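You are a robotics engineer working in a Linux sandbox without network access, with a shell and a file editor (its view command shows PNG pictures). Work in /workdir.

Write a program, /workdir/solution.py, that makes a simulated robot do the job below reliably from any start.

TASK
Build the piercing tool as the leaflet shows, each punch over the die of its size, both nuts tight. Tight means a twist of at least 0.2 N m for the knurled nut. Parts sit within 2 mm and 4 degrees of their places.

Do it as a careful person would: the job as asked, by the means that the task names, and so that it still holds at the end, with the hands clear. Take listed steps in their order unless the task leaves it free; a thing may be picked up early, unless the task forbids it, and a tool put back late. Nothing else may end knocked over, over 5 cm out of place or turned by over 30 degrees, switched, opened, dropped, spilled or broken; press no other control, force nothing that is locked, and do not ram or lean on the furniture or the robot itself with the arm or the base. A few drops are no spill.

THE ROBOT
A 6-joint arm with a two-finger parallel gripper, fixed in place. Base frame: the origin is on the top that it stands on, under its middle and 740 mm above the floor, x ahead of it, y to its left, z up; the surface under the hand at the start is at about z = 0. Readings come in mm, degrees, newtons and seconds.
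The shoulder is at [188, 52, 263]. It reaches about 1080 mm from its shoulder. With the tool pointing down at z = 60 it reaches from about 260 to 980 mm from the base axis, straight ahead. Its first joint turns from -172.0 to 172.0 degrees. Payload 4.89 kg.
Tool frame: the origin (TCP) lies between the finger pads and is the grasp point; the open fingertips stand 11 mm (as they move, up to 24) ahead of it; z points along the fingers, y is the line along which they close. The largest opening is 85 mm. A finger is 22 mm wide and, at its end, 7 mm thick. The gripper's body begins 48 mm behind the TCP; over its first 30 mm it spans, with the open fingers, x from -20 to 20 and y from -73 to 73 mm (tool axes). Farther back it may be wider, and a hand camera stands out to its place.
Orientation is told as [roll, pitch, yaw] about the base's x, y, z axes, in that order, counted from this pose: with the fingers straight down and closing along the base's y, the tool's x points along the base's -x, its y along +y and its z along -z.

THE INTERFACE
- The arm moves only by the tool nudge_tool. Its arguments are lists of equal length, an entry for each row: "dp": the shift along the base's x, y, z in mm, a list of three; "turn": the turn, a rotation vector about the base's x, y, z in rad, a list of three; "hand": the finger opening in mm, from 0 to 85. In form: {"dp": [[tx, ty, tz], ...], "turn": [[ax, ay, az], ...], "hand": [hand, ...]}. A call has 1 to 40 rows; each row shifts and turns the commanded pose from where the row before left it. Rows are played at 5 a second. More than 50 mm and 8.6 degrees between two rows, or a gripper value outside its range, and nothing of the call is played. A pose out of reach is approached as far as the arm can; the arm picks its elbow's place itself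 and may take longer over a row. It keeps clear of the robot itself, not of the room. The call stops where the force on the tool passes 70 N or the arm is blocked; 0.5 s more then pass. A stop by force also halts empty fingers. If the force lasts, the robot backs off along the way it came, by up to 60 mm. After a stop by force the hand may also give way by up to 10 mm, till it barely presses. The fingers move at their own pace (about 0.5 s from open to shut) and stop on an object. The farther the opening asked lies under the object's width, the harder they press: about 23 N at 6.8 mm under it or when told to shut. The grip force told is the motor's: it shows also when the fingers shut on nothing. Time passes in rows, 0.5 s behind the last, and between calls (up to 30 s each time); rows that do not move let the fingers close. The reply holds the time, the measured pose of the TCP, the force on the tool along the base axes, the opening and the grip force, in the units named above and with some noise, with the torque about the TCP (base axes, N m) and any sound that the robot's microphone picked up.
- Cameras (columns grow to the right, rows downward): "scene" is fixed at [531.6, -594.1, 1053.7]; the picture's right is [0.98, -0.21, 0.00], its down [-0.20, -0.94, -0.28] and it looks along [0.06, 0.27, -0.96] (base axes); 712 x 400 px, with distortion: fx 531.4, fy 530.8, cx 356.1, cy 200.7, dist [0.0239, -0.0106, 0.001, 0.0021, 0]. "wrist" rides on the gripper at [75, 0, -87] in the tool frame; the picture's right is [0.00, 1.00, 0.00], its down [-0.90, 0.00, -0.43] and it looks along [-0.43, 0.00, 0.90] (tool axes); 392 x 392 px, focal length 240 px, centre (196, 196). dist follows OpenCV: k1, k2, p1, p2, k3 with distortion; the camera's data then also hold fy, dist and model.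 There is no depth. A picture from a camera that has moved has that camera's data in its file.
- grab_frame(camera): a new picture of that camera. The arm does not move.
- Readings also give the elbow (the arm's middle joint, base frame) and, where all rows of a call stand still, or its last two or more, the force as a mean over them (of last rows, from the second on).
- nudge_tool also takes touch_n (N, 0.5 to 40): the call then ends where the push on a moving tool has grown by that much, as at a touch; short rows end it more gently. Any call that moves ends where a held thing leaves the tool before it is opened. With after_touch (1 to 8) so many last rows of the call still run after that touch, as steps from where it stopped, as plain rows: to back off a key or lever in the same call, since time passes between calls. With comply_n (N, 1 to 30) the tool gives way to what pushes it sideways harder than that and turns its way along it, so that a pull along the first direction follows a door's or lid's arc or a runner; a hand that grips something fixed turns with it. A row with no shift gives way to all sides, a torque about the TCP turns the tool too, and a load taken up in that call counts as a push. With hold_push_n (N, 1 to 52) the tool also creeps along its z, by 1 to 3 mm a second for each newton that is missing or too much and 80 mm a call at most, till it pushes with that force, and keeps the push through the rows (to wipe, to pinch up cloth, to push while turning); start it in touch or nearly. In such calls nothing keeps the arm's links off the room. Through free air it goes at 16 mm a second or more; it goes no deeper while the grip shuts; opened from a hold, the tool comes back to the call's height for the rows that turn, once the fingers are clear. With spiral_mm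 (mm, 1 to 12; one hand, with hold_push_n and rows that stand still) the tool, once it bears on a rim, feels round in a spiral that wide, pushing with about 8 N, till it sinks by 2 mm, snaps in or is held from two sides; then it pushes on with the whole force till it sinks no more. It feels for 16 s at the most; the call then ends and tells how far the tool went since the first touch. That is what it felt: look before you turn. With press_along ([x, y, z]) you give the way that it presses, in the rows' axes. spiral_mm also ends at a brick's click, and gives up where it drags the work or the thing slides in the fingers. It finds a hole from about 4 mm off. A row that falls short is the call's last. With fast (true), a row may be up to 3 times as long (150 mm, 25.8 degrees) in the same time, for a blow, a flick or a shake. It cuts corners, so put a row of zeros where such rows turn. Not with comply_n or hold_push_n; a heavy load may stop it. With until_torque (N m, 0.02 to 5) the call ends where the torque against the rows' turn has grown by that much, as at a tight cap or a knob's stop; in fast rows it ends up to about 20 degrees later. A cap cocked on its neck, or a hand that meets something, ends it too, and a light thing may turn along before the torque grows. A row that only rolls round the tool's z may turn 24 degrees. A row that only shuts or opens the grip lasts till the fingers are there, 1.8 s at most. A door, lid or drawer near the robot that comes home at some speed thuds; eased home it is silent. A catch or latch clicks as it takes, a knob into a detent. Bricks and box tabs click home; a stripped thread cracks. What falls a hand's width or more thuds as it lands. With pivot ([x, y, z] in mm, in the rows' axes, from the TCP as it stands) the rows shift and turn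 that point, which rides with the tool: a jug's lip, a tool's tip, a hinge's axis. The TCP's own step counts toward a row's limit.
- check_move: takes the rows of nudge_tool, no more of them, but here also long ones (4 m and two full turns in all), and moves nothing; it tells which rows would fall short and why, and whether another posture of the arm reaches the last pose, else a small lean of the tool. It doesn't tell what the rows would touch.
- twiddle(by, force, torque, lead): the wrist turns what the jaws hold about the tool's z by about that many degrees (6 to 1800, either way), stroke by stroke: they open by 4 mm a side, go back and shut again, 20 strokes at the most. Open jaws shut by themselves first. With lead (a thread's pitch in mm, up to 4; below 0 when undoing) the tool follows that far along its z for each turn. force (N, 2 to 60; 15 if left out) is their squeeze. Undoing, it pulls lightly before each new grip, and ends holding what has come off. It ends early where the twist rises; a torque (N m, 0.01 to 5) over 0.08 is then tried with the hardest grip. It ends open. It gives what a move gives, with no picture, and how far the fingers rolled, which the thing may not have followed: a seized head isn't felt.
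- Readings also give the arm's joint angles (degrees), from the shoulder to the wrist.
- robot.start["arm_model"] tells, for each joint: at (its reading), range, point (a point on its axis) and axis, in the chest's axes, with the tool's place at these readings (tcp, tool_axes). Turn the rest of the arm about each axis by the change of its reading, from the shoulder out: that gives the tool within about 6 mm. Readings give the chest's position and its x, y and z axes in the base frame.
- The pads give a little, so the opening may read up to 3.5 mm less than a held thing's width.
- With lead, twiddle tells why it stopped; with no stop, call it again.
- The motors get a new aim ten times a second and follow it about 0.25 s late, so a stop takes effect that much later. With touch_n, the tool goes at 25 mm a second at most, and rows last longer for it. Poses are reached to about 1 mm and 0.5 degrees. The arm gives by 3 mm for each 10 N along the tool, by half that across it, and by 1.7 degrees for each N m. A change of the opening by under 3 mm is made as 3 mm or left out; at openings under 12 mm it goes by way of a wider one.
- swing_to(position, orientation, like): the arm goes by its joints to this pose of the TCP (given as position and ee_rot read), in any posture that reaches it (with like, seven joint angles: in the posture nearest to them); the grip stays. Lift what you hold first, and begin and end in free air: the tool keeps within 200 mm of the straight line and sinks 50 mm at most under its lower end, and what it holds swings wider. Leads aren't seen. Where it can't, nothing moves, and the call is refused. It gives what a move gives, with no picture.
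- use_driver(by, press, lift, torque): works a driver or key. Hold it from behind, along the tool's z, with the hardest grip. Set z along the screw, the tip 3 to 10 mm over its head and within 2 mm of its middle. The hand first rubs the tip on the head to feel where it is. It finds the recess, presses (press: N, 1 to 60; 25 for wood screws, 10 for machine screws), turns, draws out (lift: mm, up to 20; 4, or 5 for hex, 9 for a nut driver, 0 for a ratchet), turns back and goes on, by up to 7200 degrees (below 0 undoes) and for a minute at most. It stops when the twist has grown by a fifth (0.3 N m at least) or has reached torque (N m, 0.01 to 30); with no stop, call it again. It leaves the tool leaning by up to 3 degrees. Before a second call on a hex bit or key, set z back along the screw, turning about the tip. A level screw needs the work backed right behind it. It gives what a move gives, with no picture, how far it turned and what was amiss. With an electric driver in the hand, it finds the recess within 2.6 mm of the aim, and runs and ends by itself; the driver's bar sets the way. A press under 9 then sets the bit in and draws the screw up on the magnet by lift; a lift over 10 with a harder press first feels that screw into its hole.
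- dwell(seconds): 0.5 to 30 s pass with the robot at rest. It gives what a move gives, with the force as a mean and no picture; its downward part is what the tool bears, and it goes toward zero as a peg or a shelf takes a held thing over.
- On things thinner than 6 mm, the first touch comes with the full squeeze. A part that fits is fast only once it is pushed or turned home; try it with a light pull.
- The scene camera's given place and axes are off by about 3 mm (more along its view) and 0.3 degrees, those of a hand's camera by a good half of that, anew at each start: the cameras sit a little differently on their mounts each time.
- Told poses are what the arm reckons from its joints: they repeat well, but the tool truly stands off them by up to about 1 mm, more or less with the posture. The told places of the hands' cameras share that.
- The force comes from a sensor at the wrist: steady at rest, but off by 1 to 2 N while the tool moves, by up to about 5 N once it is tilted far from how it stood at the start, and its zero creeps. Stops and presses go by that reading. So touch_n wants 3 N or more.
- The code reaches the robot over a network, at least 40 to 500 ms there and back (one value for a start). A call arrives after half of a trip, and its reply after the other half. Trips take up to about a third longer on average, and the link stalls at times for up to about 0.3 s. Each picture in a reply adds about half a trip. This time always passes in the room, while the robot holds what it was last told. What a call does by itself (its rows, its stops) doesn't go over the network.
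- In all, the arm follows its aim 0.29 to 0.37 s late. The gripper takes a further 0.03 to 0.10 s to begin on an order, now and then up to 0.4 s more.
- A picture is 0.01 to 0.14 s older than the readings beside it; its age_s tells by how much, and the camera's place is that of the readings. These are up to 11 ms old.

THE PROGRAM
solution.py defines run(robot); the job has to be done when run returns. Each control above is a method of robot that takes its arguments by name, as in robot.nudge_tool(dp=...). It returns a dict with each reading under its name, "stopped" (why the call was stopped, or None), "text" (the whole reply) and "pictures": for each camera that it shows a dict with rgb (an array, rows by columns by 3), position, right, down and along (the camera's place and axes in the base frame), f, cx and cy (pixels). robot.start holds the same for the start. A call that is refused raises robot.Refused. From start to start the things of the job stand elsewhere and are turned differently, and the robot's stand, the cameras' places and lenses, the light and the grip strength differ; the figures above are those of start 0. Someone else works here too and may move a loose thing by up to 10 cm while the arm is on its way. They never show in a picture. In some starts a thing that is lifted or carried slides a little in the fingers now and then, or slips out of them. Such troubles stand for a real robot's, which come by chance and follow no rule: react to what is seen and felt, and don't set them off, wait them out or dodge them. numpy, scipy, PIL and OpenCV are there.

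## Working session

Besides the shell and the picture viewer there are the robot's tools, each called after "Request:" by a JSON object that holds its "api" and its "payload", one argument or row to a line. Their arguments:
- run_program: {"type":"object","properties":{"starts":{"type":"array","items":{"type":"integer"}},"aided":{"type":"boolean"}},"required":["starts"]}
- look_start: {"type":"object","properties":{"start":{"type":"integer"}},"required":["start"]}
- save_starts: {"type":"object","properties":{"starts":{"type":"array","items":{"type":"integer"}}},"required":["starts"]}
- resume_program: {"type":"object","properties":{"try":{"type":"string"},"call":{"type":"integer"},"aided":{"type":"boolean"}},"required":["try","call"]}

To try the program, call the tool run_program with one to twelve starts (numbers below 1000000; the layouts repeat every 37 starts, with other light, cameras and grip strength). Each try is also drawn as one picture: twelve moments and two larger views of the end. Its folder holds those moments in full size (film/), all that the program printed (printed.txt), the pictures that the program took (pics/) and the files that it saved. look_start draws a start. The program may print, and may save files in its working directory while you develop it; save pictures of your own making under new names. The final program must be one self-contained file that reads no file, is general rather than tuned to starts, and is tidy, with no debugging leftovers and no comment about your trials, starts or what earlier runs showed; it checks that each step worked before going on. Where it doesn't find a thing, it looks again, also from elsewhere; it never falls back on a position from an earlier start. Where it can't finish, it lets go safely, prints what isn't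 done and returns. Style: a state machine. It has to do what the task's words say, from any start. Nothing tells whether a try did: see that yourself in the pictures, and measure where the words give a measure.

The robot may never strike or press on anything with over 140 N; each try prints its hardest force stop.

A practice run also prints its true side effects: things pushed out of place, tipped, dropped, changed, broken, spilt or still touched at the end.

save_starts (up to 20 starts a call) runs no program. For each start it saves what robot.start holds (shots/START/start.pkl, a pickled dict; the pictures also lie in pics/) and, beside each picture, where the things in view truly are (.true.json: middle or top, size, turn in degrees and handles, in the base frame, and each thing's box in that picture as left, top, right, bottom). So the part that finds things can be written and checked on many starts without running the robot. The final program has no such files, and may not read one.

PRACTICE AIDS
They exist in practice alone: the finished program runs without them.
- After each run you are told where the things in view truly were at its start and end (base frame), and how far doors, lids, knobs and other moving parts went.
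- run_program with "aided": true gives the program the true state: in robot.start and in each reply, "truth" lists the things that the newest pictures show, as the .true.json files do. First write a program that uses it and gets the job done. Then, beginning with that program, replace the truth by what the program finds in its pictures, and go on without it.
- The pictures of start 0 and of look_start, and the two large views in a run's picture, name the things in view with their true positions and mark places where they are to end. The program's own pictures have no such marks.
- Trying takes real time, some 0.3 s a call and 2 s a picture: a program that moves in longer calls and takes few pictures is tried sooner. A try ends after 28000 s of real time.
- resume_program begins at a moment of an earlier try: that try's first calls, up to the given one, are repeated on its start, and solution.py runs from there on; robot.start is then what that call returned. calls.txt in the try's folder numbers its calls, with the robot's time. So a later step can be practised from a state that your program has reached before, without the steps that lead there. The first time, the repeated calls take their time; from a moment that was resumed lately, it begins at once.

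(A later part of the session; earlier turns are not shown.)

```bash
cd /workdir && sed -n 1470,1990p solution.py
```

```text
# ---------------------------------------------------------------- the job

SWEEP = [(x, y, 10) for k, x in enumerate((-300, -110, 80, 270, 450)) for y in (-150, 30, 190)[::1 if k % 2 else -1]]
STAGE = [(x, y, 0) for x in range(-200, 340, 20) for y in range(-150, 170, 20)]
AROUND = [(0, 0, 10), (80, 0, 10), (0, 80, 10), (-80, 0, 10), (0, -80, 10)]
PECKS = [[(0, 0), (1, 0), (-1, 0), (0, 1), (0, -1)],
         [(0, 0), (1, 1), (-1, -1), (-1, 1), (1, -1)],
         [(0, 0), (2, 0), (-2, 0), (0, 2), (0, -2)]]
HIGH = 290.0
AIM_GAP = 20.0
HOME = 3.2
TWISTS = (0.3, 0.26, 0.23, 0.23, 0.21)
NUT_HOME = 98.8
PATIENCE = 24


class Job:
    """The state machine: each state is a method that returns the next state."""

    def __init__(self, robot):
        self.arm, self.bench = Arm(robot), Bench()
        self.resume, self.setbacks = self.find_bolster, 0
        self.views = []                 # the pictures of the first look round
        self.part = self.grip = None    # the loose part that is being fetched, and how
        self.tried = []                 # the tool poses at which it was tried before
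        self.last_seen = {}             # where to look first for a part of each shape
        self.spots = []                 # what is left of the search that is going on
        self.held = None                # the part in the hand, in the tool's frame
        self.place = None               # the pose in which it is to be put down
        self.misses = 0                 # how often it failed to go there since it was picked
        self.felt_home = False          # whether it was felt to reach its seat before it was let go
        self.slack_nuts = []            # the nuts that are still to be tightened, the next one last

    def run(self):
        """Whatever cuts a state short, be it a setback or a refused call, leads to recovery and a new try."""
        state = self.find_bolster
        while state and self.setbacks < PATIENCE:
            try:
                state = state()
            except Exception as trouble:
                print(f"{state.__name__}: {trouble}")
                self.setbacks += 1
                state = self.recover
        if state:
            self.give_up()

    def begin(self, state):
        """Go on to a new step, to which later setbacks return."""
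        self.resume, self.setbacks = state, 0
        return state

    # What the states share

    @property
    def bolster(self):
        return self.bench.built[0]

    @property
    def seat(self):
        return SEATS[len(self.bench.built) - 1]

    @property
    def host(self):
        return next(thing for thing in self.bench.built if thing.shape is self.seat.host)

    @property
    def seat_pose(self):
        x, y, _ = apply(self.host.pose, (self.seat.x, 0, self.host.shape.height))
        return frame(self.host.pose[:3, :3], (x, y, self.bolster.pose[2, 3] + self.seat.z))

    @property
    def carried(self):
        """The held part in the base frame."""
        return Thing(self.held.shape, self.arm.pose @ self.held.pose)

    def over_seat(self):
        return np.linalg.norm((self.carried.middle - self.seat_pose[:3, 3])[:2]) < 25

    def gripping(self, shape):
        return self.arm.reading["grip_force"] > 5 and -4 < self.arm.opening - shape.width < 2.5

    def look_at(self, target, distance, floor=TRAVEL_GAP, roll=None):
        """A picture of the target, taken with the empty hand above the floor; None if out of reach."""
        arm, obstacles = self.arm, self.bench.solids()
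        arm.hand = OPEN
        poses = vantages(np.array(target, float), distance, arm.roll if roll is None else roll)
        poses = [pose for pose in poses[room(poses, OPEN, obstacles) > 14] if underside(pose, OPEN) > floor]
        return None if arm.travel(poses[:8], obstacles) is None else arm.look()

    def refit_host(self, view, others=()):
        """Take the host's place from the view, which shares the arm's small errors of the moment."""
        others = [*self.bench.solids(self.host), *others]
        seen = located(self.host, [view], SEATED, others)
        if agreement(seen.shape, seen.pose, view, others)[0] > FOUND:
            self.host.pose = seen.pose

    def sitting(self, place, view):
        """The part that is due, if the view shows it in that place."""
        seen = located(Thing(self.seat.shape, place), [view], SEATED, self.bench.solids())
        need = SITS if self.felt_home else SURE - 0.1 * isinstance(seen.shape, Coil)
        return seen if seen.score > need and apart(seen.pose, place) < 2.5 else None

    def give_over(self, part):
        """The part could not be had where it seemed to be."""
        self.bench.forget(part)
        if not self.spots:
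            self.last_seen[part.shape] = part.middle

    def hover_over(self, tools, height):
        """Take the empty hand over the first of the tool poses that can be reached; tell which."""
        arm, obstacles = self.arm, self.bench.solids()
        index = arm.travel([hover(tool, arm.hand, height, obstacles) for tool in tools], obstacles, (), tools)
        if index is None:
            raise Setback("there is no clear way for the hand")
        return index

    def lift(self, height):
        self.arm.go(straight(self.arm.pose, moved(self.arm.pose, height * UP), DRAW), rest=0)

    def withdraw(self, height):
        """Draw the hand up till it is clear of that height."""
        arm = self.arm
        arm.go(straight(arm.pose, hover(arm.pose, max(arm.hand, arm.opening), height, self.bench.solids())))

    def lift_free(self):
        """Lift the held part off what it rests on, or out of its seat."""
        self.lift(max((self.seat.mouth + AIM_GAP if self.over_seat() else DRAW) - self.carried.floor, 0))

    def carry(self, places, offsets):
        """Take the held part to one of the offsets from the first place that can be reached."""
        options = [(place, offset) for place in places for offset in offsets]
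        tools = [place @ inverse(self.held.pose) for place, _ in options]
        goals = [moved(tool, offset) for tool, (_, offset) in zip(tools, options)]
        index = self.arm.travel(goals, self.bench.solids(), load_of(self.held), tools)
        if index is None:
            self.misses += 1
            raise Setback(f"there is no clear way with the {self.held.shape.name}")
        self.place = options[index][0]

    def descend(self, place, steps, **options):
        """Lower the held part by these steps, steering its foot toward the line over the place."""
        shifts = np.outer(steps, -UP)
        shifts[0, :2] = 0.6 * (place - self.carried.pose)[:2, 3]
        self.arm.play(shifts, **options)
        if not self.gripping(self.held.shape):
            raise Setback(f"the {self.held.shape.name} left the hand")

    def lower(self, place, push):
        """Lower the held part till it bears on something; tell how far above the place that is."""
        heights = [self.carried.pose[2, 3] - place[2, 3]]
        while heights[-1] > -6:
            heights.append(heights[-1] - (1.2 if heights[-1] < 10 or len(heights) < 7 else 5))
        self.descend(place, -np.diff(heights), touch_n=push)
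        return self.carried.pose[2, 3] - place[2, 3]

    def poise(self, place, height):
        """Bring the held part over the place, and from there down to that height."""
        arm = self.arm
        tool = place @ inverse(self.held.pose)
        over = moved(tool, max(arm.pose[2, 3] - tool[2, 3], height + 8) * UP)
        arm.go(straight(arm.pose, over) + straight(over, moved(tool, (height + 5) * UP)), rest=2)
        self.descend(place, [2.5, 2.5], rest=2)

    def let_go(self):
        """Open the hand and draw it up to where it can look at the part."""
        arm, part = self.arm, self.carried
        self.held, self.last_seen[part.shape] = None, part.middle
        arm.set_hand(max(arm.opening, part.shape.width + NARROW))
        self.lift(DRAW)
        arm.hand = part.shape.width + 24
        self.withdraw(part.ceiling + 15)

    # Getting to know the bench

    def find_bolster(self):
        arm = self.arm
        self.bench = Bench()
        arm.go(straight(arm.pose, raised(arm.pose, HIGH + 45, OPEN, ())))
        scene = arm.look("scene")
        centre = scene.along_sight(scene.eye + scene.camera[:3, 2], 0)
        targets = [pose[:3, 3] for pose in find_flat(BOLSTER, Plan([scene], centre, 700, BOLSTER.height, 4.0))]
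        targets += [apply(turn("z", bearing), (600, 0, 0)) for bearing in range(-120, 121, 30)]
        for target in targets:
            view = self.look_at(target, 430, HIGH)
            bolster = view and find_fixture(BOLSTER, [view], target, 250)
            if bolster and bolster.score > FOUND:
                self.bench.built, self.views = [bolster], [scene, view]
                return self.find_leaflet
        raise Setback("the bolster is not to be seen")

    def find_leaflet(self):
        behind = apply(self.bolster.pose, (0, 300, 0))
        for x in (0, -160, 160):
            self.views += filter(None, [self.look_at(apply(self.bolster.pose, (x, 230, 0)), 500, HIGH)])
            guesses = [find_fixture(LEAFLET, [view], behind, 400, self.bolster.solids) for view in self.views]
            leaflet = best(settle(LEAFLET, lined_up(guess, self.views), self.views[1:], (), LEVEL, 10)
                           for guess in guesses if guess and angle(guess.pose[:3, 1], self.bolster.pose[:3, 1]) < 60)
            if leaflet and leaflet.score > 0.55:
                break
        if not leaflet:
            raise Setback("the leaflet is not to be seen")
        self.bench.fixtures = [leaflet]
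        return self.calibrate

    def calibrate(self):
        rolls = np.linspace(140, -140, 5) * np.sign(self.arm.roll)
        views = [self.look_at(self.bolster.middle, distance, 100, roll)
                 for distance, roll in zip((230, 280, 230, 280, 230), rolls)]
        self.views = [view for view in views if view]
        if len(self.views) < 3:
            raise Setback("there are too few views of the bolster")
        guess = settle(BOLSTER, self.bolster.pose, self.views, (), LEVEL, 6)
        self.bolster.pose, self.arm.mount = calibrate(self.views, guess.pose)
        if judged(BOLSTER, self.bolster.pose, self.views, ()).score < 0.55:
            raise Setback("the views of the bolster do not agree")
        return self.begin(self.survey)

    def survey(self):
        bench, middle = self.bench, apply(self.bolster.pose, (70, 30, 0))
        self.views += filter(None, (self.look_at(apply(self.bolster.pose, spot), 290, 110) for spot in SWEEP))
        leaflet = settle(LEAFLET, bench.fixtures[0].pose, [view.silhouette() for view in self.views], (), LEVEL, 12)
        bench.fixtures = [leaflet if leaflet.score > SURE else bench.fixtures[0]]
        for shape in (HOLDER, RAILS):
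            bench.fixtures += filter(None, [find_fixture(shape, self.views, middle, 560, bench.solids())])
        bench.update(self.views, middle, 560)
        return self.next_part

    # Fetching a part

    def next_part(self):
        if len(self.bench.built) > len(SEATS):
            return self.begin(self.tighten)
        self.tried, self.spots, self.bench.sought, self.bench.mistaken = [], [], self.seat.shape, []
        return self.begin(self.approach)

    def approach(self):
        """Choose the best grip on a part of the wanted kind, and take the hand over it."""
        def cost(option):
            grip, part = option
            before = sum(apart(tool, grip.tool) < 15 and abs(tool[:3, 1] @ grip.tool[:3, 1]) > 0.9
                         for tool in self.tried)
            return grip.cost + 4 * before - 10 * min(part.score, 0.6) - 100 * bench.in_the_way(part)

        arm, bench, self.resume = self.arm, self.bench, self.approach
        parts = bench.candidates(self.seat.shape)
        if not parts:
            return self.search
        options = [(grip, part) for part in parts
                   for grip in grips(part, self.seat_pose, bench.solids(part), arm.roll)]
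        for grip, part in sorted(options, key=cost)[:40]:
            arm.hand = grip.opening
            above = hover(grip.tool, grip.opening, part.ceiling, bench.solids())
            if arm.travel([above], bench.solids(), (), [grip.tool]) is not None:
                self.part, self.grip = part, grip
                return self.sight
        self.part, self.spots = best(parts), []
        if bench.doubts(self.part) % 2:
            return self.drag
        self.give_over(self.part)
        raise Setback(f"the {self.seat.shape.name} is out of reach")

    def sight(self):
        """Look at the part from over it, and set the grip by what is seen."""
        def change(tool):
            return max(apart(tool, grip.tool) / 10, angle(tool[:3, 2], grip.tool[:3, 2]) / 7,
                       angle(tool[:3, 1], grip.tool[:3, 1]) / 20)

        bench, grip, shape = self.bench, self.grip, self.part.shape
        bench.update([self.arm.look()], self.part.middle, 60, astray=self.setbacks > 0)
        in_part = inverse(self.part.pose) @ grip.tool
        for part in bench.candidates(shape):
            tool = min(part.pose @ shape.twins @ in_part, key=change)
            if change(tool) < 1 and np.isfinite(drawbacks(tool, grip.opening, bench.solids())[0]):
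                self.part, grip.tool = part, tool
                return self.pick
        if not any(np.linalg.norm(part.middle - self.part.middle) < 12 for part in bench.candidates(shape)):
            self.give_over(self.part)
        self.tried.append(grip.tool)
        raise Setback(f"the {shape.name} is not as it was")

    def search(self):
        """Look for the part where it was last seen, round that spot and then all over the bench."""
        bench, shape = self.bench, self.seat.shape
        if not self.spots:
            centre = self.last_seen.get(shape, self.bolster.middle) * (1, 1, 0)
            sweep = sorted(apply(self.bolster.pose, SWEEP), key=lambda spot: np.linalg.norm(spot - centre))
            self.spots = [*centre + AROUND, *sweep]
        spot = self.spots.pop(0)
        roll = (67 * self.setbacks + 40 * len(self.spots)) % 280 - 140 if self.setbacks > 3 else None
        view = self.look_at(spot, 270, 110, roll)
        if view:
            bench.update([view], spot, 140, astray=True)
        found = len(bench.candidates(shape))
        if found >= bench.wanted(shape) or found and len(self.spots) <= len(SWEEP):
            return self.approach
        if view and self.sitting(self.seat_pose, view):
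            self.resume, self.place = self.check, self.seat_pose
            return self.check
        if not self.spots:
            self.setbacks, bench.mistaken = self.setbacks + 4, []
            raise Setback(f"the {shape.name} is not to be seen")
        return self.search

    def drag(self):
        """Slide a part that leaves no room for a proper grip into the open."""
        arm, part, obstacles = self.arm, self.part, self.bench.solids(self.part)
        self.give_over(part)
        for pinch in (True, False) if can_pinch(part) else (False,):
            opening = part.shape.height + WIDE if pinch else max(part.shape.width - 30, 0)
            options = [(tool, step) for step in escapes(part, pinch, obstacles, self.bolster.middle)[:8]
                       for tool in drags(part, pinch, opening, step, obstacles, arm.roll)[:3]]
            if options:
                break
        arm.hand = opening
        tool, step = options[self.hover_over([tool for tool, _ in options], part.ceiling)]
        self.last_seen[part.shape] = part.middle + step
        arm.go(straight(arm.pose, moved(tool, 7 * UP)), touch_n=6)
        touched = arm.play([-1.2 * UP] * (5 if pinch else 12), touch_n=4)
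        if pinch:
            arm.set_hand(part.shape.height - 12, rest=4)
            arm.play([step / 10] * 10, rest=1, touch_n=10)
            arm.set_hand(opening)
        elif touched:
            arm.play([step / 30] * 30, rest=2, hold_push_n=18)
        self.lift(DRAW)
        self.setbacks += 1
        return self.search

    def pick(self):
        arm, grip, shape = self.arm, self.grip, self.part.shape
        near = moved(grip.tool, DRAW * UP)
        self.tried.append(grip.tool)
        arm.go([*straight(arm.pose, near), *straight(near, grip.tool)], touch_n=6)
        arm.set_hand(shape.width - 12, rest=4)
        if not self.gripping(shape):
            arm.set_hand(max(arm.opening + NARROW, grip.opening))
            self.bench.mistaken.append(self.part.middle)
            raise Setback(f"the fingers missed the {shape.name}")
        off = apply(inverse(grip.tool), arm.pose[:3, 3]) * (1, 0, 1)
        self.held, self.misses, self.spots = Thing(shape, moved(grip.held, -off), self.part.score), 0, []
        self.bench.loose.remove(self.part)
        self.tried.pop()
        self.lift(DRAW)
        return self.aim if grip.direct else self.stage

    def stage(self):
        """Set the part down on a bare spot, where it can be taken with a better grip."""
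        arm, obstacles, shape = self.arm, self.bench.solids(), self.held.shape
        spots = bare_spots(apply(self.bolster.pose, STAGE), shape, obstacles, arm.pose)
        self.carry(layings(self.held, spots, self.seat_pose, obstacles, arm.roll), [TRAVEL_GAP * UP])
        self.held = in_hand(self.held, arm.pose, arm.look(), self.misses > 0)
        if placings(self.held, [self.place], obstacles):
            self.poise(self.place, 35)
        if self.lower(self.place, 4) > 6 and self.held.score > SITS and self.misses <= len(PECKS):
            self.bench.fixtures.append(Thing(UNKNOWN, shift(*self.carried.middle[:2])))
            self.misses = len(PECKS) + 1
            raise Setback("the spot is not bare")
        self.bench.loose.append(Thing(shape, self.place, FOUND))
        self.let_go()
        self.setbacks += 1
        return self.approach

    # Seating it

    def aim(self):
        """Hold the part over its seat, or a plate beside it, and see how both of them lie."""
        arm, seat, before = self.arm, self.seat, self.held
        ways = placings(before, self.seat_pose @ seat.shape.twins, self.bench.solids(), arm.roll)
        places = [place for place, _ in ways]
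        if not places or self.misses >= len(PECKS):
            return self.stage
        aside = (-60, 60, 0) if isinstance(seat.shape, Plate) else (0,)
        self.carry(places, [y * self.bolster.pose[:3, 1] + (seat.mouth + AIM_GAP - seat.z) * UP for y in aside])
        view, twin = arm.look(), inverse(self.seat_pose) @ self.place
        if not self.gripping(seat.shape):
            raise Setback(f"the {seat.shape.name} left the hand")
        self.held = in_hand(before, arm.pose, view, self.misses > 0)
        self.refit_host(view, self.carried.solids)
        self.place = self.seat_pose @ twin
        if self.held.score < LOST or angle(self.held.pose[:3, 2], before.pose[:3, 2]) > 6 or not placings(
                self.held, [self.place], self.bench.solids()):
            self.misses += 1
            return self.aim
        return self.insert

    def insert(self):
        """Lower the part into its seat; where it catches, try again a little to the side."""
        arm, seat = self.arm, self.seat
        across = unit(arm.pose[:3, 1] * (1, 1, 0))
        self.poise(self.place, seat.mouth + 3 - seat.z)
        for count, (x, y) in enumerate(PECKS[self.misses]):
            place = moved(self.place, x * np.cross(across, UP) + y * across)
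            if count:
                arm.play([4 * UP, (place - self.carried.pose)[:3, 3] * (1, 1, 0)], rest=2)
            if self.lower(place, 7 if count else 7 + 4 * self.misses) < min(HOME, (seat.mouth - seat.z) / 3):
                return self.release
        self.misses += 1
        raise Setback(f"the {seat.shape.name} does not go home")

    def release(self):
        self.resume, self.felt_home = self.check, True
        self.let_go()
        return self.check

    def check(self):
        """See that the part sits in its seat; if it doesn't, it has to be found again."""
        bench, shape = self.bench, self.seat.shape
        for distance in (None, 240):
            view = self.look_at(self.place[:3, 3], distance) if distance else self.arm.look()
            seen = view and self.sitting(self.place, view)
            if seen:
                self.refit_host(view, seen.solids)
                bench.built.append(Thing(shape, frame(self.seat_pose[:3, :3], seen.pose[:3, 3]), seen.score))
                self.felt_home = False
                return self.begin(self.run_down) if shape is NUT else self.next_part
        self.resume, self.felt_home = self.search, False
        raise Setback(f"the {shape.name} is not in its seat")

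    # The nuts

    def screw(self, nut, degrees, torque):
        """Turn a nut on its stud by up to so much; tell the twist that it came up against, if any."""
        arm, bench = self.arm, self.bench
        arm.hand = NUT.width + WIDE
        tools = nut.pose @ NUT.twins @ grip_frame(NUT.width, NUT.holds[0])
        costs = drawbacks(tools, arm.hand, bench.solids(), arm.roll)
        tools = np.roll(tools[np.argsort(costs)[:np.isfinite(costs).sum()]], -3 * self.setbacks, 0)
        index = self.hover_over(tools, nut.ceiling + 15)
        view, others = arm.look(), bench.solids(nut)
        seen = located(Thing(NUT, slide(NUT, nut.pose, view, 6, others)[1]), [view], ON_STUD, others)
        if seen.score < SITS:
            raise Setback("the nut is not to be seen on its stud")
        arm.go(straight(arm.pose, moved(tools[index], seen.middle - nut.middle)), touch_n=6)
        turned, twist, play = 0.0, 0.0, max(seen.pose[2, 3] - self.bolster.pose[2, 3] - NUT_HOME, 0)
        while degrees - turned > 20 and not twist:
            rolled, twist = arm.twiddle(min(degrees - turned, 1800), THREAD_PITCH, torque)
            turned += max(rolled, 20)
            nut.pose = moved(seen.pose, -min(turned / 360 * THREAD_PITCH, play) * UP)
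        self.lift(DRAW)
        return twist

    def run_down(self):
        """Screw the nut nearly home; tightened alone, it would tip the backing plate."""
        nut = self.bench.built[-1]
        self.screw(nut, (nut.pose[2, 3] - self.bolster.pose[2, 3] - NUT_HOME - 0.7) / THREAD_PITCH * 360, TWISTS[0])
        self.slack_nuts = [thing for thing in self.bench.built if thing.shape is NUT] * 2
        return self.next_part

    def tighten(self):
        """Tighten the nuts by turns, twice each; where the fingers slip, ask for a twist that they can show."""
        nut = self.slack_nuts[-1]
        twist = self.screw(nut, 720, TWISTS[min(self.setbacks, len(TWISTS) - 1)])
        if twist < TWISTS[-1] or nut.pose[2, 3] - self.bolster.pose[2, 3] > NUT_HOME + 3:
            raise Setback("the nut is not tight yet")
        self.slack_nuts.pop()
        return self.begin(self.tighten if self.slack_nuts else self.square)

    def square(self):
        """Tightening twists the upper plates on the pillars; turn them back in line with the bolster."""
        arm, bench = self.arm, self.bench
        plate = next(thing for thing in bench.built if thing.shape is PUNCH_PLATE)
        view = self.look_at(plate.middle, 210)
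        for thing in (self.bolster, plate) if view else ():
            thing.pose = fit(thing.shape, thing.pose, [view], LEVEL, bench.solids(thing))
        true = self.bolster.pose @ shift(z=PLATE_Z)
        ends = [(x, 0, 0) for x in PILLAR_X]
        if np.abs(apply(plate.pose, ends) - apply(true, ends))[:, :2].max() < 0.9 or self.setbacks > 2:
            return self.finish
        grips = spun(np.eye(4), (0, 180)) @ grip_frame(PUNCH_PLATE.width, PUNCH_PLATE.holds[0])
        arm.hand = PUNCH_PLATE.width + WIDE
        grip = grips[self.hover_over(plate.pose @ grips, bench.built[-1].ceiling)]
        arm.go(straight(arm.pose, plate.pose @ grip), touch_n=6)
        arm.set_hand(PUNCH_PLATE.width - 12, rest=4)
        for _ in range(2):
            arm.follow(straight(arm.pose, moved(true @ grip, (arm.pose - true @ grip)[2, 3] * UP)), rest=3)
        arm.set_hand(PUNCH_PLATE.width + WIDE)
        self.withdraw(bench.built[-1].ceiling)
        plate.pose = true
        self.setbacks += 1
        return self.square

    # Ending, well or not

    def recover(self):
        """Get the hand clear of the work, and take up the step again."""
        arm = self.arm
        arm.play([], rest=3)
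        if not self.held:
            self.withdraw(max((thing.ceiling + 15 for thing in self.bench.loose + self.bench.built
                               if np.linalg.norm((thing.middle - arm.pose[:3, 3])[:2]) < 60), default=0))
            return self.resume
        if self.gripping(self.held.shape):
            self.lift_free()
            return self.aim
        self.resume, self.place = self.check if self.over_seat() else self.search, self.seat_pose
        self.let_go()
        return self.resume

    def finish(self):
        self.withdraw(HIGH)
        print("The piercing tool is built and both nuts are tight.")

    def give_up(self):
        """Put down what is in the hand, get clear and say what is left to do."""
        left = [seat.shape.name for seat in SEATS[max(len(self.bench.built) - 1, 0):]]
        try:
            if self.held and self.gripping(self.held.shape):
                self.lift_free()
                self.stage()
            self.withdraw(HIGH)
        except Exception as trouble:
            print(f"give_up: {trouble}")
        print("Not done:", ", ".join(left + ["tightening the nuts"]))


def run(robot):
    Job(robot).run()
```

```bash
cd /workdir && awk 'length>120' solution.py | wc -l; python3 -m pyflakes solution.py 2>&1 | head; ls runs | sed 's/.*start//' | sort -n | uniq | tail -8; md5sum solution.py; df -h /workdir | tail -1
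```

```text
0
python3.13: No module named pyflakes
152
154
155
156
157
158
159
160
dc77bd9fb10e72d553ca6a87a13582bb  solution.py
/dev/vda        252G   12G   71G  14% /
```

Request:
{"api": "run_program", "payload": {
  "starts": [162,163,164,165,166,167,168,169,170,171,172,173]
}}

```text
start 162: the program ran to its end; ended at 1308 s after 411 calls; force stops 0; side effects: none; picture: runs/049_start162/film.png
truly, at the start (base frame, mm): guide pillar middle [750.0, -190.0, 48.0], turned 0.0 degrees; guide pillar middle [795.0, -190.0, 48.0], turned 0.0 degrees; small die bush middle [953.0, -331.0, 9.0], turned -116.0 degrees; medium die bush middle [820.0, -120.0, 9.0], turned 5.0 degrees; large die bush middle [506.0, -359.0, 9.0], turned 68.0 degrees; die plate middle [270.0, -223.0, 15.0], turned -2.0 degrees; stripper plate middle [273.0, -399.0, 15.0], turned -2.0 degrees; die spring middle [927.0, -375.0, 15.0], turned -2.0 degrees; die spring middle [546.0, -192.0, 15.0], turned -35.0 degrees; punch plate middle [471.0, -121.0, 19.0], turned 3.0 degrees; small punch middle [885.0, -190.0, 31.0], turned 0.0 degrees; medium punch middle [686.0, -217.0, 27.0], turned 93.0 degrees; large punch middle [928.0, -96.0, 27.0], turned 142.0 degrees; backing plate middle [270.0, -322.0, 15.0], turned 0.0 degrees; knurled nut middle [1027.0, -307.0, 9.0], turned -107.0 degrees; knurled nut middle [716.0, -290.0, 9.0], turned -1.0 degrees
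truly, at the end (base frame, mm): guide pillar middle [478.0, -280.0, 48.0], turned -34.0 degrees; guide pillar middle [622.0, -280.0, 48.0], turned -12.0 degrees; die plate middle [550.0, -280.0, 27.0], turned 0.0 degrees; stripper plate middle [550.0, -280.0, 36.0], turned -1.0 degrees; punch plate middle [550.0, -280.0, 90.0], turned 0.0 degrees; backing plate middle [549.0, -280.0, 94.0], turned 0.0 degrees; knurled nut middle [596.0, -280.0, 108.0], turned -168.0 degrees; knurled nut middle [504.0, -280.0, 108.0], turned -27.0 degrees; tool bolster middle [550.0, -280.0, 11.0], turned 0.0 degrees; piercing tool leaflet middle [507.0, 61.0, 133.0], turned 2.0 degrees
tighten: the nut is not tight yet
tighten: the nut is not tight yet
tighten: the nut is not tight yet
The piercing tool is built and both nuts are tight.

start 163: the program ran to its end; ended at 942 s after 384 calls; force stops 0; side effects: none; picture: runs/049_start163/film.png
truly, at the start (base frame, mm): guide pillar middle [750.0, -240.0, 48.0], turned 0.0 degrees; guide pillar middle [795.0, -240.0, 48.0], turned 0.0 degrees; small die bush middle [702.0, -149.0, 9.0], turned -66.0 degrees; medium die bush middle [738.0, -461.0, 9.0], turned 87.0 degrees; large die bush middle [629.0, -136.0, 9.0], turned 161.0 degrees; die plate middle [269.0, -292.0, 15.0], turned -4.0 degrees; stripper plate middle [270.0, -446.0, 15.0], turned 0.0 degrees; die spring middle [776.0, -319.0, 15.0], turned 21.0 degrees; die spring middle [869.0, -172.0, 15.0], turned 68.0 degrees; punch plate middle [270.0, -224.0, 29.0], turned 0.0 degrees; small punch middle [885.0, -240.0, 31.0], turned 0.0 degrees; medium punch middle [811.0, -456.0, 27.0], turned 35.0 degrees; large punch middle [950.0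, -315.0, 27.0], turned 118.0 degrees; backing plate middle [270.0, -372.0, 15.0], turned 0.0 degrees; knurled nut middle [1029.0, -387.0, 9.0], turned 176.0 degrees; knurled nut middle [596.0, -502.0, 9.0], turned -1.0 degrees
truly, at the end (base frame, mm): guide pillar middle [622.0, -330.0, 48.0], turned -13.0 degrees; guide pillar middle [478.0, -330.0, 48.0], turned -34.0 degrees; die plate middle [550.0, -330.0, 27.0], turned 0.0 degrees; stripper plate middle [550.0, -330.0, 36.0], turned 0.0 degrees; punch plate middle [550.0, -330.0, 90.0], turned 0.0 degrees; backing plate middle [550.0, -330.0, 94.0], turned -1.0 degrees; knurled nut middle [596.0, -330.0, 108.0], turned 112.0 degrees; knurled nut middle [504.0, -330.0, 108.0], turned 2.0 degrees; tool bolster middle [550.0, -330.0, 11.0], turned 0.0 degrees; piercing tool leaflet middle [635.0, 6.0, 133.0], turned -5.0 degrees
The piercing tool is built and both nuts are tight.

start 164: the program ran to its end; ended at 1026 s after 415 calls; force stops 0; side effects: none; picture: runs/049_start164/film.png
truly, at the start (base frame, mm): guide pillar middle [750.0, -240.0, 48.0], turned 0.0 degrees; guide pillar middle [795.0, -240.0, 48.0], turned 0.0 degrees; small die bush middle [871.0, -315.0, 9.0], turned -97.0 degrees; medium die bush middle [1062.0, -221.0, 9.0], turned 2.0 degrees; large die bush middle [990.0, -143.0, 9.0], turned -22.0 degrees; die plate middle [268.0, -313.0, 15.0], turned 0.0 degrees; stripper plate middle [270.0, -446.0, 15.0], turned 0.0 degrees; die spring middle [577.0, -250.0, 15.0], turned 103.0 degrees; die spring middle [879.0, -431.0, 15.0], turned 29.0 degrees; punch plate middle [270.0, -224.0, 29.0], turned 0.0 degrees; small punch middle [885.0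, -240.0, 31.0], turned 0.0 degrees; medium punch middle [721.0, -417.0, 27.0], turned 132.0 degrees; large punch middle [683.0, -468.0, 27.0], turned -100.0 degrees; backing plate middle [270.0, -372.0, 15.0], turned 0.0 degrees; knurled nut middle [861.0, -166.0, 9.0], turned -40.0 degrees; knurled nut middle [925.0, -303.0, 9.0], turned 89.0 degrees
truly, at the end (base frame, mm): guide pillar middle [622.0, -330.0, 48.0], turned -12.0 degrees; guide pillar middle [478.0, -329.0, 48.0], turned -34.0 degrees; die plate middle [550.0, -330.0, 27.0], turned 0.0 degrees; stripper plate middle [550.0, -330.0, 36.0], turned -1.0 degrees; die spring middle [623.0, -331.0, 56.0], turned 28.0 degrees; punch plate middle [550.0, -329.0, 90.0], turned 0.0 degrees; backing plate middle [549.0, -329.0, 94.0], turned 0.0 degrees; knurled nut middle [504.0, -329.0, 108.0], turned -94.0 degrees; knurled nut middle [596.0, -329.0, 108.0], turned 32.0 degrees; tool bolster middle [550.0, -330.0, 11.0], turned 0.0 degrees; piercing tool leaflet middle [552.0, -6.0, 133.0], turned -2.0 degrees
sight: the small die bush is not as it was
sight: the small die bush is not as it was
pick: stopped in row 3: the arm was blocked (upper arm on something outside); the commanded pose is now the measured one
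The piercing tool is built and both nuts are tight.

start 165: the program ran to its end; ended at 968 s after 404 calls; force stops 0; side effects: none; picture: runs/049_start165/film.png
truly, at the start (base frame, mm): guide pillar middle [750.0, -240.0, 48.0], turned 0.0 degrees; guide pillar middle [795.0, -240.0, 48.0], turned 0.0 degrees; small die bush middle [628.0, -502.0, 9.0], turned -60.0 degrees; medium die bush middle [756.0, -479.0, 9.0], turned 165.0 degrees; large die bush middle [817.0, -173.0, 9.0], turned 123.0 degrees; die plate middle [272.0, -307.0, 15.0], turned -3.0 degrees; stripper plate middle [270.0, -446.0, 15.0], turned 0.0 degrees; die spring middle [736.0, -321.0, 15.0], turned 173.0 degrees; die spring middle [989.0, -136.0, 15.0], turned -69.0 degrees; punch plate middle [512.0, -230.0, 19.0], turned 3.0 degrees; small punch middle [885.0, -240.0, 31.0], turned 0.0 degrees; medium punch middle [798.0, -460.0, 27.0], turned 47.0 degrees; large punch middle [705.0, -472.0, 27.0], turned -170.0 degrees; backing plate middle [456.0, -463.0, 5.0], turned 165.0 degrees; knurled nut middle [866.0, -300.0, 9.0], turned -177.0 degrees; knurled nut middle [751.0, -131.0, 9.0], turned 93.0 degrees
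truly, at the end (base frame, mm): guide pillar middle [478.0, -330.0, 48.0], turned -34.0 degrees; guide pillar middle [622.0, -330.0, 48.0], turned -12.0 degrees; die plate middle [550.0, -330.0, 27.0], turned 0.0 degrees; stripper plate middle [550.0, -330.0, 36.0], turned 0.0 degrees; punch plate middle [550.0, -330.0, 90.0], turned 0.0 degrees; backing plate middle [549.0, -330.0, 94.0], turned 180.0 degrees; knurled nut middle [504.0, -330.0, 108.0], turned 157.0 degrees; knurled nut middle [596.0, -330.0, 108.0], turned 31.0 degrees; tool bolster middle [550.0, -330.0, 11.0], turned 0.0 degrees; piercing tool leaflet middle [461.0, -27.0, 133.0], turned 18.0 degrees
tighten: the nut is not tight yet
tighten: the nut is not tight yet
tighten: the nut is not tight yet
The piercing tool is built and both nuts are tight.

start 166: the program ran to its end; ended at 1184 s after 428 calls; force stops 0; side effects: none; picture: runs/049_start166/film.png
truly, at the start (base frame, mm): guide pillar middle [650.0, -240.0, 48.0], turned 0.0 degrees; guide pillar middle [695.0, -240.0, 48.0], turned 0.0 degrees; small die bush middle [509.0, -484.0, 9.0], turned -122.0 degrees; medium die bush middle [787.0, -303.0, 9.0], turned 59.0 degrees; large die bush middle [702.0, -166.0, 9.0], turned -118.0 degrees; die plate middle [172.0, -285.0, 15.0], turned -2.0 degrees; stripper plate middle [170.0, -446.0, 15.0], turned 0.0 degrees; die spring middle [599.0, -309.0, 15.0], turned -153.0 degrees; die spring middle [824.0, -432.0, 15.0], turned -151.0 degrees; punch plate middle [436.0, -206.0, 19.0], turned 153.0 degrees; small punch middle [785.0, -240.0, 31.0], turned 0.0 degrees; medium punch middle [776.0, -474.0, 27.0], turned 107.0 degrees; large punch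 middle [611.0, -169.0, 27.0], turned -69.0 degrees; backing plate middle [170.0, -372.0, 15.0], turned 0.0 degrees; knurled nut middle [573.0, -490.0, 9.0], turned 117.0 degrees; knurled nut middle [592.0, -256.0, 9.0], turned -151.0 degrees
truly, at the end (base frame, mm): guide pillar middle [522.0, -330.0, 48.0], turned -12.0 degrees; guide pillar middle [378.0, -330.0, 48.0], turned -34.0 degrees; die plate middle [450.0, -330.0, 27.0], turned 0.0 degrees; stripper plate middle [450.0, -330.0, 36.0], turned 0.0 degrees; die spring middle [522.0, -331.0, 56.0], turned 49.0 degrees; punch plate middle [450.0, -330.0, 90.0], turned 0.0 degrees; backing plate middle [450.0, -330.0, 94.0], turned 0.0 degrees; knurled nut middle [404.0, -330.0, 108.0], turned 86.0 degrees; knurled nut middle [496.0, -330.0, 108.0], turned 118.0 degrees; tool bolster middle [450.0, -330.0, 11.0], turned 0.0 degrees; piercing tool leaflet middle [543.0, -28.0, 133.0], turned 0.0 degrees
aim: stopped in row 1: the held thing left the tool; the commanded pose is now the measured one
aim: stopped in row 5: the held thing left the tool; the commanded pose is now the measured one
The piercing tool is built and both nuts are tight.

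start 167: the program ran to its end; ended at 1211 s after 470 calls; force stops 0; side effects: none; picture: runs/049_start167/film.png
truly, at the start (base frame, mm): guide pillar middle [750.0, -240.0, 48.0], turned 0.0 degrees; guide pillar middle [795.0, -240.0, 48.0], turned 0.0 degrees; small die bush middle [894.0, -122.0, 9.0], turned -132.0 degrees; medium die bush middle [711.0, -313.0, 9.0], turned 111.0 degrees; large die bush middle [511.0, -411.0, 9.0], turned -172.0 degrees; die plate middle [270.0, -298.0, 15.0], turned 0.0 degrees; stripper plate middle [270.0, -446.0, 15.0], turned 0.0 degrees; die spring middle [447.0, -237.0, 15.0], turned -81.0 degrees; die spring middle [798.0, -302.0, 15.0], turned 16.0 degrees; punch plate middle [270.0, -224.0, 29.0], turned 0.0 degrees; small punch middle [885.0, -240.0, 31.0], turned 0.0 degrees; medium punch middle [647.0, -446.0, 27.0], turned 27.0 degrees; large punch middle [808.0, -142.0, 27.0], turned -68.0 degrees; backing plate middle [270.0, -372.0, 15.0], turned 0.0 degrees; knurled nut middle [874.0, -487.0, 9.0], turned 87.0 degrees; knurled nut middle [878.0, -374.0, 9.0], turned 43.0 degrees
truly, at the end (base frame, mm): guide pillar middle [478.0, -330.0, 48.0], turned -34.0 degrees; guide pillar middle [622.0, -330.0, 48.0], turned -13.0 degrees; die plate middle [550.0, -330.0, 27.0], turned 0.0 degrees; stripper plate middle [550.0, -330.0, 36.0], turned -1.0 degrees; punch plate middle [550.0, -330.0, 90.0], turned 0.0 degrees; backing plate middle [550.0, -330.0, 94.0], turned 0.0 degrees; knurled nut middle [596.0, -330.0, 108.0], turned 43.0 degrees; knurled nut middle [504.0, -329.0, 108.0], turned 16.0 degrees; tool bolster middle [550.0, -330.0, 11.0], turned 0.0 degrees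; piercing tool leaflet middle [553.0, -35.0, 133.0], turned 10.0 degrees
aim: stopped in row 11: the held thing left the tool; the commanded pose is now the measured one
stage: stopped in row 1: the held thing left the tool; the commanded pose is now the measured one
tighten: the nut is not tight yet
The piercing tool is built and both nuts are tight.

start 168: the program ran to its end; ended at 1022 s after 379 calls; force stops 0; side effects: none; picture: runs/049_start168/film.png
truly, at the start (base frame, mm): guide pillar middle [750.0, -240.0, 48.0], turned 0.0 degrees; guide pillar middle [795.0, -240.0, 48.0], turned 0.0 degrees; small die bush middle [586.0, -230.0, 9.0], turned 179.0 degrees; medium die bush middle [717.0, -406.0, 9.0], turned 45.0 degrees; large die bush middle [728.0, -325.0, 9.0], turned -178.0 degrees; die plate middle [270.0, -298.0, 15.0], turned 0.0 degrees; stripper plate middle [269.0, -443.0, 15.0], turned 1.0 degrees; die spring middle [929.0, -387.0, 15.0], turned -40.0 degrees; die spring middle [533.0, -207.0, 15.0], turned -65.0 degrees; punch plate middle [402.0, -234.0, 25.0], turned -179.0 degrees; small punch middle [885.0, -240.0, 31.0], turned 0.0 degrees; medium punch middle [733.0, -478.0, 27.0], turned 31.0 degrees; large punch middle [857.0, -501.0, 27.0], turned 8.0 degrees; backing plate middle [270.0, -372.0, 15.0], turned 0.0 degrees; knurled nut middle [669.0, -426.0, 9.0], turned -171.0 degrees; knurled nut middle [950.0, -71.0, 9.0], turned 167.0 degrees
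truly, at the end (base frame, mm): guide pillar middle [622.0, -330.0, 48.0], turned -12.0 degrees; guide pillar middle [478.0, -330.0, 48.0], turned -34.0 degrees; die plate middle [550.0, -330.0, 27.0], turned 0.0 degrees; stripper plate middle [550.0, -330.0, 36.0], turned 0.0 degrees; punch plate middle [550.0, -330.0, 90.0], turned 0.0 degrees; backing plate middle [550.0, -329.0, 94.0], turned 0.0 degrees; knurled nut middle [504.0, -330.0, 108.0], turned 167.0 degrees; knurled nut middle [596.0, -330.0, 108.0], turned 72.0 degrees; tool bolster middle [550.0, -330.0, 11.0], turned 0.0 degrees; piercing tool leaflet middle [530.0, -45.0, 133.0], turned 6.0 degrees
The piercing tool is built and both nuts are tight.

start 169: the program ran to its end; ended at 1026 s after 387 calls; force stops 0; side effects: none; picture: runs/049_start169/film.png
truly, at the start (base frame, mm): guide pillar middle [750.0, -240.0, 48.0], turned 0.0 degrees; guide pillar middle [795.0, -240.0, 48.0], turned 0.0 degrees; small die bush middle [557.0, -225.0, 9.0], turned -36.0 degrees; medium die bush middle [671.0, -162.0, 9.0], turned 61.0 degrees; large die bush middle [751.0, -180.0, 9.0], turned 132.0 degrees; die plate middle [270.0, -298.0, 15.0], turned 0.0 degrees; stripper plate middle [270.0, -446.0, 15.0], turned 0.0 degrees; die spring middle [981.0, -387.0, 15.0], turned -34.0 degrees; die spring middle [850.0, -119.0, 15.0], turned 129.0 degrees; punch plate middle [347.0, -205.0, 28.0], turned -12.0 degrees; small punch middle [885.0, -240.0, 31.0], turned 0.0 degrees; medium punch middle [757.0, -406.0, 27.0], turned 165.0 degrees; large punch middle [627.0, -201.0, 27.0], turned 96.0 degrees; backing plate middle [556.0, -477.0, 5.0], turned -158.0 degrees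; knurled nut middle [873.0, -434.0, 9.0], turned 7.0 degrees; knurled nut middle [722.0, -344.0, 9.0], turned -1.0 degrees
truly, at the end (base frame, mm): guide pillar middle [478.0, -329.0, 48.0], turned -34.0 degrees; guide pillar middle [622.0, -330.0, 48.0], turned -12.0 degrees; die plate middle [550.0, -330.0, 27.0], turned 0.0 degrees; stripper plate middle [549.0, -330.0, 36.0], turned -1.0 degrees; punch plate middle [549.0, -330.0, 90.0], turned 0.0 degrees; backing plate middle [549.0, -329.0, 94.0], turned -180.0 degrees; knurled nut middle [595.0, -330.0, 108.0], turned -40.0 degrees; knurled nut middle [503.0, -330.0, 108.0], turned -41.0 degrees; tool bolster middle [550.0, -330.0, 11.0], turned 0.0 degrees; piercing tool leaflet middle [584.0, -2.0, 133.0], turned 8.0 degrees
sight: the knurled nut is not as it was
The piercing tool is built and both nuts are tight.

start 170: the program ran to its end; ended at 1069 s after 454 calls; force stops 0; side effects: none; picture: runs/049_start170/film.png
truly, at the start (base frame, mm): guide pillar middle [750.0, -190.0, 48.0], turned 0.0 degrees; guide pillar middle [795.0, -190.0, 48.0], turned 0.0 degrees; small die bush middle [776.0, -462.0, 9.0], turned 0.0 degrees; medium die bush middle [526.0, -154.0, 9.0], turned -78.0 degrees; large die bush middle [436.0, -478.0, 9.0], turned 83.0 degrees; die plate middle [270.0, -248.0, 15.0], turned 0.0 degrees; stripper plate middle [270.0, -396.0, 15.0], turned 0.0 degrees; die spring middle [629.0, -400.0, 15.0], turned 167.0 degrees; die spring middle [929.0, -360.0, 15.0], turned -77.0 degrees; punch plate middle [381.0, -163.0, 25.0], turned 1.0 degrees; small punch middle [885.0, -190.0, 31.0], turned 0.0 degrees; medium punch middle [860.0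, -313.0, 27.0], turned -150.0 degrees; large punch middle [630.0, -166.0, 27.0], turned 37.0 degrees; backing plate middle [270.0, -322.0, 15.0], turned 0.0 degrees; knurled nut middle [1016.0, -185.0, 9.0], turned -171.0 degrees; knurled nut middle [925.0, -441.0, 9.0], turned 51.0 degrees
truly, at the end (base frame, mm): guide pillar middle [478.0, -280.0, 48.0], turned -34.0 degrees; guide pillar middle [622.0, -281.0, 48.0], turned -13.0 degrees; die plate middle [550.0, -280.0, 27.0], turned 0.0 degrees; stripper plate middle [550.0, -280.0, 36.0], turned 0.0 degrees; punch plate middle [550.0, -281.0, 90.0], turned 0.0 degrees; backing plate middle [549.0, -281.0, 94.0], turned 0.0 degrees; knurled nut middle [596.0, -281.0, 108.0], turned 113.0 degrees; knurled nut middle [504.0, -280.0, 108.0], turned 11.0 degrees; tool bolster middle [550.0, -280.0, 11.0], turned 0.0 degrees; piercing tool leaflet middle [510.0, 54.0, 133.0], turned 9.0 degrees
aim: stopped in row 7: the held thing left the tool; the commanded pose is now the measured one
insert: the backing plate does not go home
insert: the backing plate does not go home
The piercing tool is built and both nuts are tight.

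start 171: the program ran to its end; ended at 1036 s after 402 calls; force stops 0; side effects: none; picture: runs/049_start171/film.png
truly, at the start (base frame, mm): guide pillar middle [750.0, -240.0, 48.0], turned 0.0 degrees; guide pillar middle [795.0, -240.0, 48.0], turned 0.0 degrees; small die bush middle [588.0, -411.0, 9.0], turned 117.0 degrees; medium die bush middle [934.0, -515.0, 9.0], turned -81.0 degrees; large die bush middle [489.0, -457.0, 9.0], turned -51.0 degrees; die plate middle [270.0, -298.0, 15.0], turned 0.0 degrees; stripper plate middle [270.0, -446.0, 15.0], turned 0.0 degrees; die spring middle [842.0, -311.0, 15.0], turned 115.0 degrees; die spring middle [723.0, -384.0, 15.0], turned -140.0 degrees; punch plate middle [343.0, -222.0, 28.0], turned 9.0 degrees; small punch middle [885.0, -240.0, 31.0], turned 0.0 degrees; medium punch middle [702.0, -438.0, 27.0], turned -159.0 degrees; large punch middle [693.0, -208.0, 27.0], turned -93.0 degrees; backing plate middle [270.0, -372.0, 15.0], turned 0.0 degrees; knurled nut middle [566.0, -466.0, 9.0], turned 148.0 degrees; knurled nut middle [656.0, -451.0, 9.0], turned 89.0 degrees
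truly, at the end (base frame, mm): guide pillar middle [622.0, -330.0, 48.0], turned -12.0 degrees; guide pillar middle [478.0, -330.0, 48.0], turned -34.0 degrees; die plate middle [550.0, -330.0, 27.0], turned 0.0 degrees; stripper plate middle [550.0, -330.0, 36.0], turned 0.0 degrees; punch plate middle [550.0, -330.0, 90.0], turned 0.0 degrees; backing plate middle [550.0, -330.0, 94.0], turned 0.0 degrees; knurled nut middle [596.0, -330.0, 108.0], turned 119.0 degrees; knurled nut middle [504.0, -330.0, 108.0], turned 68.0 degrees; tool bolster middle [550.0, -330.0, 11.0], turned 0.0 degrees; piercing tool leaflet middle [523.0, -33.0, 133.0], turned 6.0 degrees
The piercing tool is built and both nuts are tight.

start 172: the program ran to its end; ended at 1005 s after 455 calls; force stops 0; side effects: none; picture: runs/049_start172/film.png
truly, at the start (base frame, mm): guide pillar middle [750.0, -140.0, 48.0], turned 0.0 degrees; guide pillar middle [795.0, -140.0, 48.0], turned 0.0 degrees; small die bush middle [798.0, -417.0, 9.0], turned -45.0 degrees; medium die bush middle [1056.0, -238.0, 9.0], turned -50.0 degrees; large die bush middle [656.0, -60.0, 9.0], turned -14.0 degrees; die plate middle [270.0, -227.0, 15.0], turned -2.0 degrees; stripper plate middle [270.0, -346.0, 15.0], turned 0.0 degrees; die spring middle [567.0, -386.0, 15.0], turned 7.0 degrees; die spring middle [963.0, -281.0, 15.0], turned 15.0 degrees; punch plate middle [385.0, -99.0, 25.0], turned -157.0 degrees; small punch middle [885.0, -140.0, 31.0], turned 0.0 degrees; medium punch middle [724.0, -224.0, 27.0], turned -4.0 degrees; large punch middle [617.0, -64.0, 27.0], turned -75.0 degrees; backing plate middle [449.0, -360.0, 5.0], turned 143.0 degrees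; knurled nut middle [645.0, -363.0, 9.0], turned 63.0 degrees; knurled nut middle [779.0, -339.0, 9.0], turned 83.0 degrees
truly, at the end (base frame, mm): guide pillar middle [478.0, -230.0, 48.0], turned -34.0 degrees; guide pillar middle [622.0, -230.0, 48.0], turned -11.0 degrees; die plate middle [550.0, -230.0, 27.0], turned 0.0 degrees; stripper plate middle [550.0, -230.0, 36.0], turned 0.0 degrees; punch plate middle [550.0, -230.0, 90.0], turned 0.0 degrees; backing plate middle [550.0, -230.0, 94.0], turned -180.0 degrees; knurled nut middle [504.0, -230.0, 108.0], turned 52.0 degrees; knurled nut middle [596.0, -230.0, 108.0], turned 52.0 degrees; tool bolster middle [550.0, -230.0, 11.0], turned 0.0 degrees; piercing tool leaflet middle [482.0, 93.0, 133.0], turned -3.0 degrees
aim: stopped in row 6: the held thing left the tool; the commanded pose is now the measured one
aim: stopped in row 6: the held thing left the tool; the commanded pose is now the measured one
aim: stopped in row 4: the held thing left the tool; the commanded pose is now the measured one
pick: the fingers missed the knurled nut
sight: the knurled nut is not as it was
The piercing tool is built and both nuts are tight.

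start 173: the program ran to its end; ended at 1312 s after 457 calls; force stops 0; side effects: none; picture: runs/049_start173/film.png
truly, at the start (base frame, mm): guide pillar middle [750.0, -240.0, 48.0], turned 0.0 degrees; guide pillar middle [795.0, -240.0, 48.0], turned 0.0 degrees; small die bush middle [688.0, -220.0, 9.0], turned 114.0 degrees; medium die bush middle [836.0, -489.0, 9.0], turned -1.0 degrees; large die bush middle [784.0, -393.0, 9.0], turned 4.0 degrees; die plate middle [269.0, -283.0, 15.0], turned 0.0 degrees; stripper plate middle [270.0, -446.0, 15.0], turned 0.0 degrees; die spring middle [1007.0, -307.0, 15.0], turned -152.0 degrees; die spring middle [709.0, -425.0, 15.0], turned -93.0 degrees; punch plate middle [281.0, -177.0, 26.0], turned 1.0 degrees; small punch middle [885.0, -240.0, 31.0], turned 0.0 degrees; medium punch middle [814.0, -140.0, 27.0], turned -102.0 degrees; large punch middle [847.0, -336.0, 27.0], turned -131.0 degrees; backing plate middle [519.0, -205.0, 5.0], turned 174.0 degrees; knurled nut middle [784.0, -101.0, 9.0], turned 96.0 degrees; knurled nut middle [715.0, -297.0, 9.0], turned -85.0 degrees
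truly, at the end (base frame, mm): guide pillar middle [622.0, -330.0, 48.0], turned -12.0 degrees; guide pillar middle [478.0, -330.0, 48.0], turned -34.0 degrees; die plate middle [550.0, -330.0, 27.0], turned 0.0 degrees; stripper plate middle [550.0, -330.0, 36.0], turned -1.0 degrees; punch plate middle [550.0, -330.0, 90.0], turned 0.0 degrees; backing plate middle [550.0, -330.0, 94.0], turned 180.0 degrees; knurled nut middle [504.0, -330.0, 108.0], turned 49.0 degrees; knurled nut middle [596.0, -330.0, 108.0], turned -136.0 degrees; tool bolster middle [550.0, -330.0, 11.0], turned 0.0 degrees; piercing tool leaflet middle [519.0, 9.0, 133.0], turned 3.0 degrees
pick: stopped in row 1: the held thing left the tool; the commanded pose is now the measured one
aim: stopped in row 1: the held thing left the tool; the commanded pose is now the measured one
tighten: the nut is not tight yet
tighten: the nut is not tight yet
tighten: the nut is not tight yet
tighten: the nut is not tight yet
The piercing tool is built and both nuts are tight.
```

View /workdir/runs/049_start164/film.png

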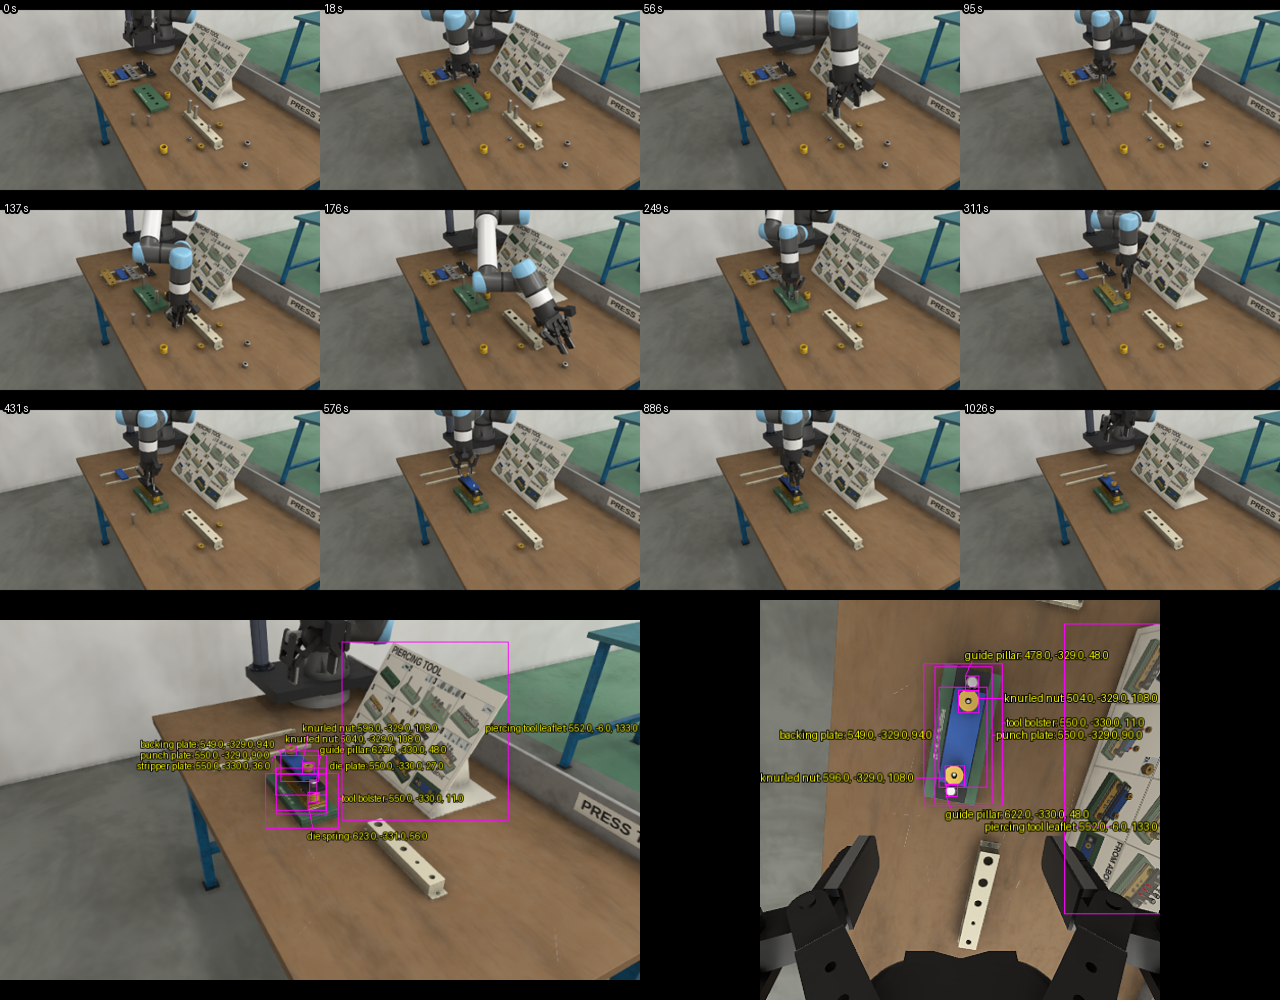

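```bash
cd /workdir && ls runs/049_start164 runs/049_start164/film && ls runs/049_start164/pics | wc -l && grep -n -i "blocked" runs/049_start164/calls.txt | head; sed -n 1,5p runs/049_start164/calls.txt | cut -c1-300
```

```text
runs/049_start164:
calls.txt
film
film.png
pics
printed.txt
solution.py

runs/049_start164/film:
00_0s.png
01_18s.png
02_56s.png
03_95s.png
04_137s.png
05_176s.png
06_249s.png
07_311s.png
08_431s.png
09_576s.png
10_886s.png
11_1026s.png
172
1 1.4 s nudge_tool
2 1.4 s grab_frame
3 2.2 s check_move
4 3.7 s nudge_tool
5 3.8 s grab_frame
```

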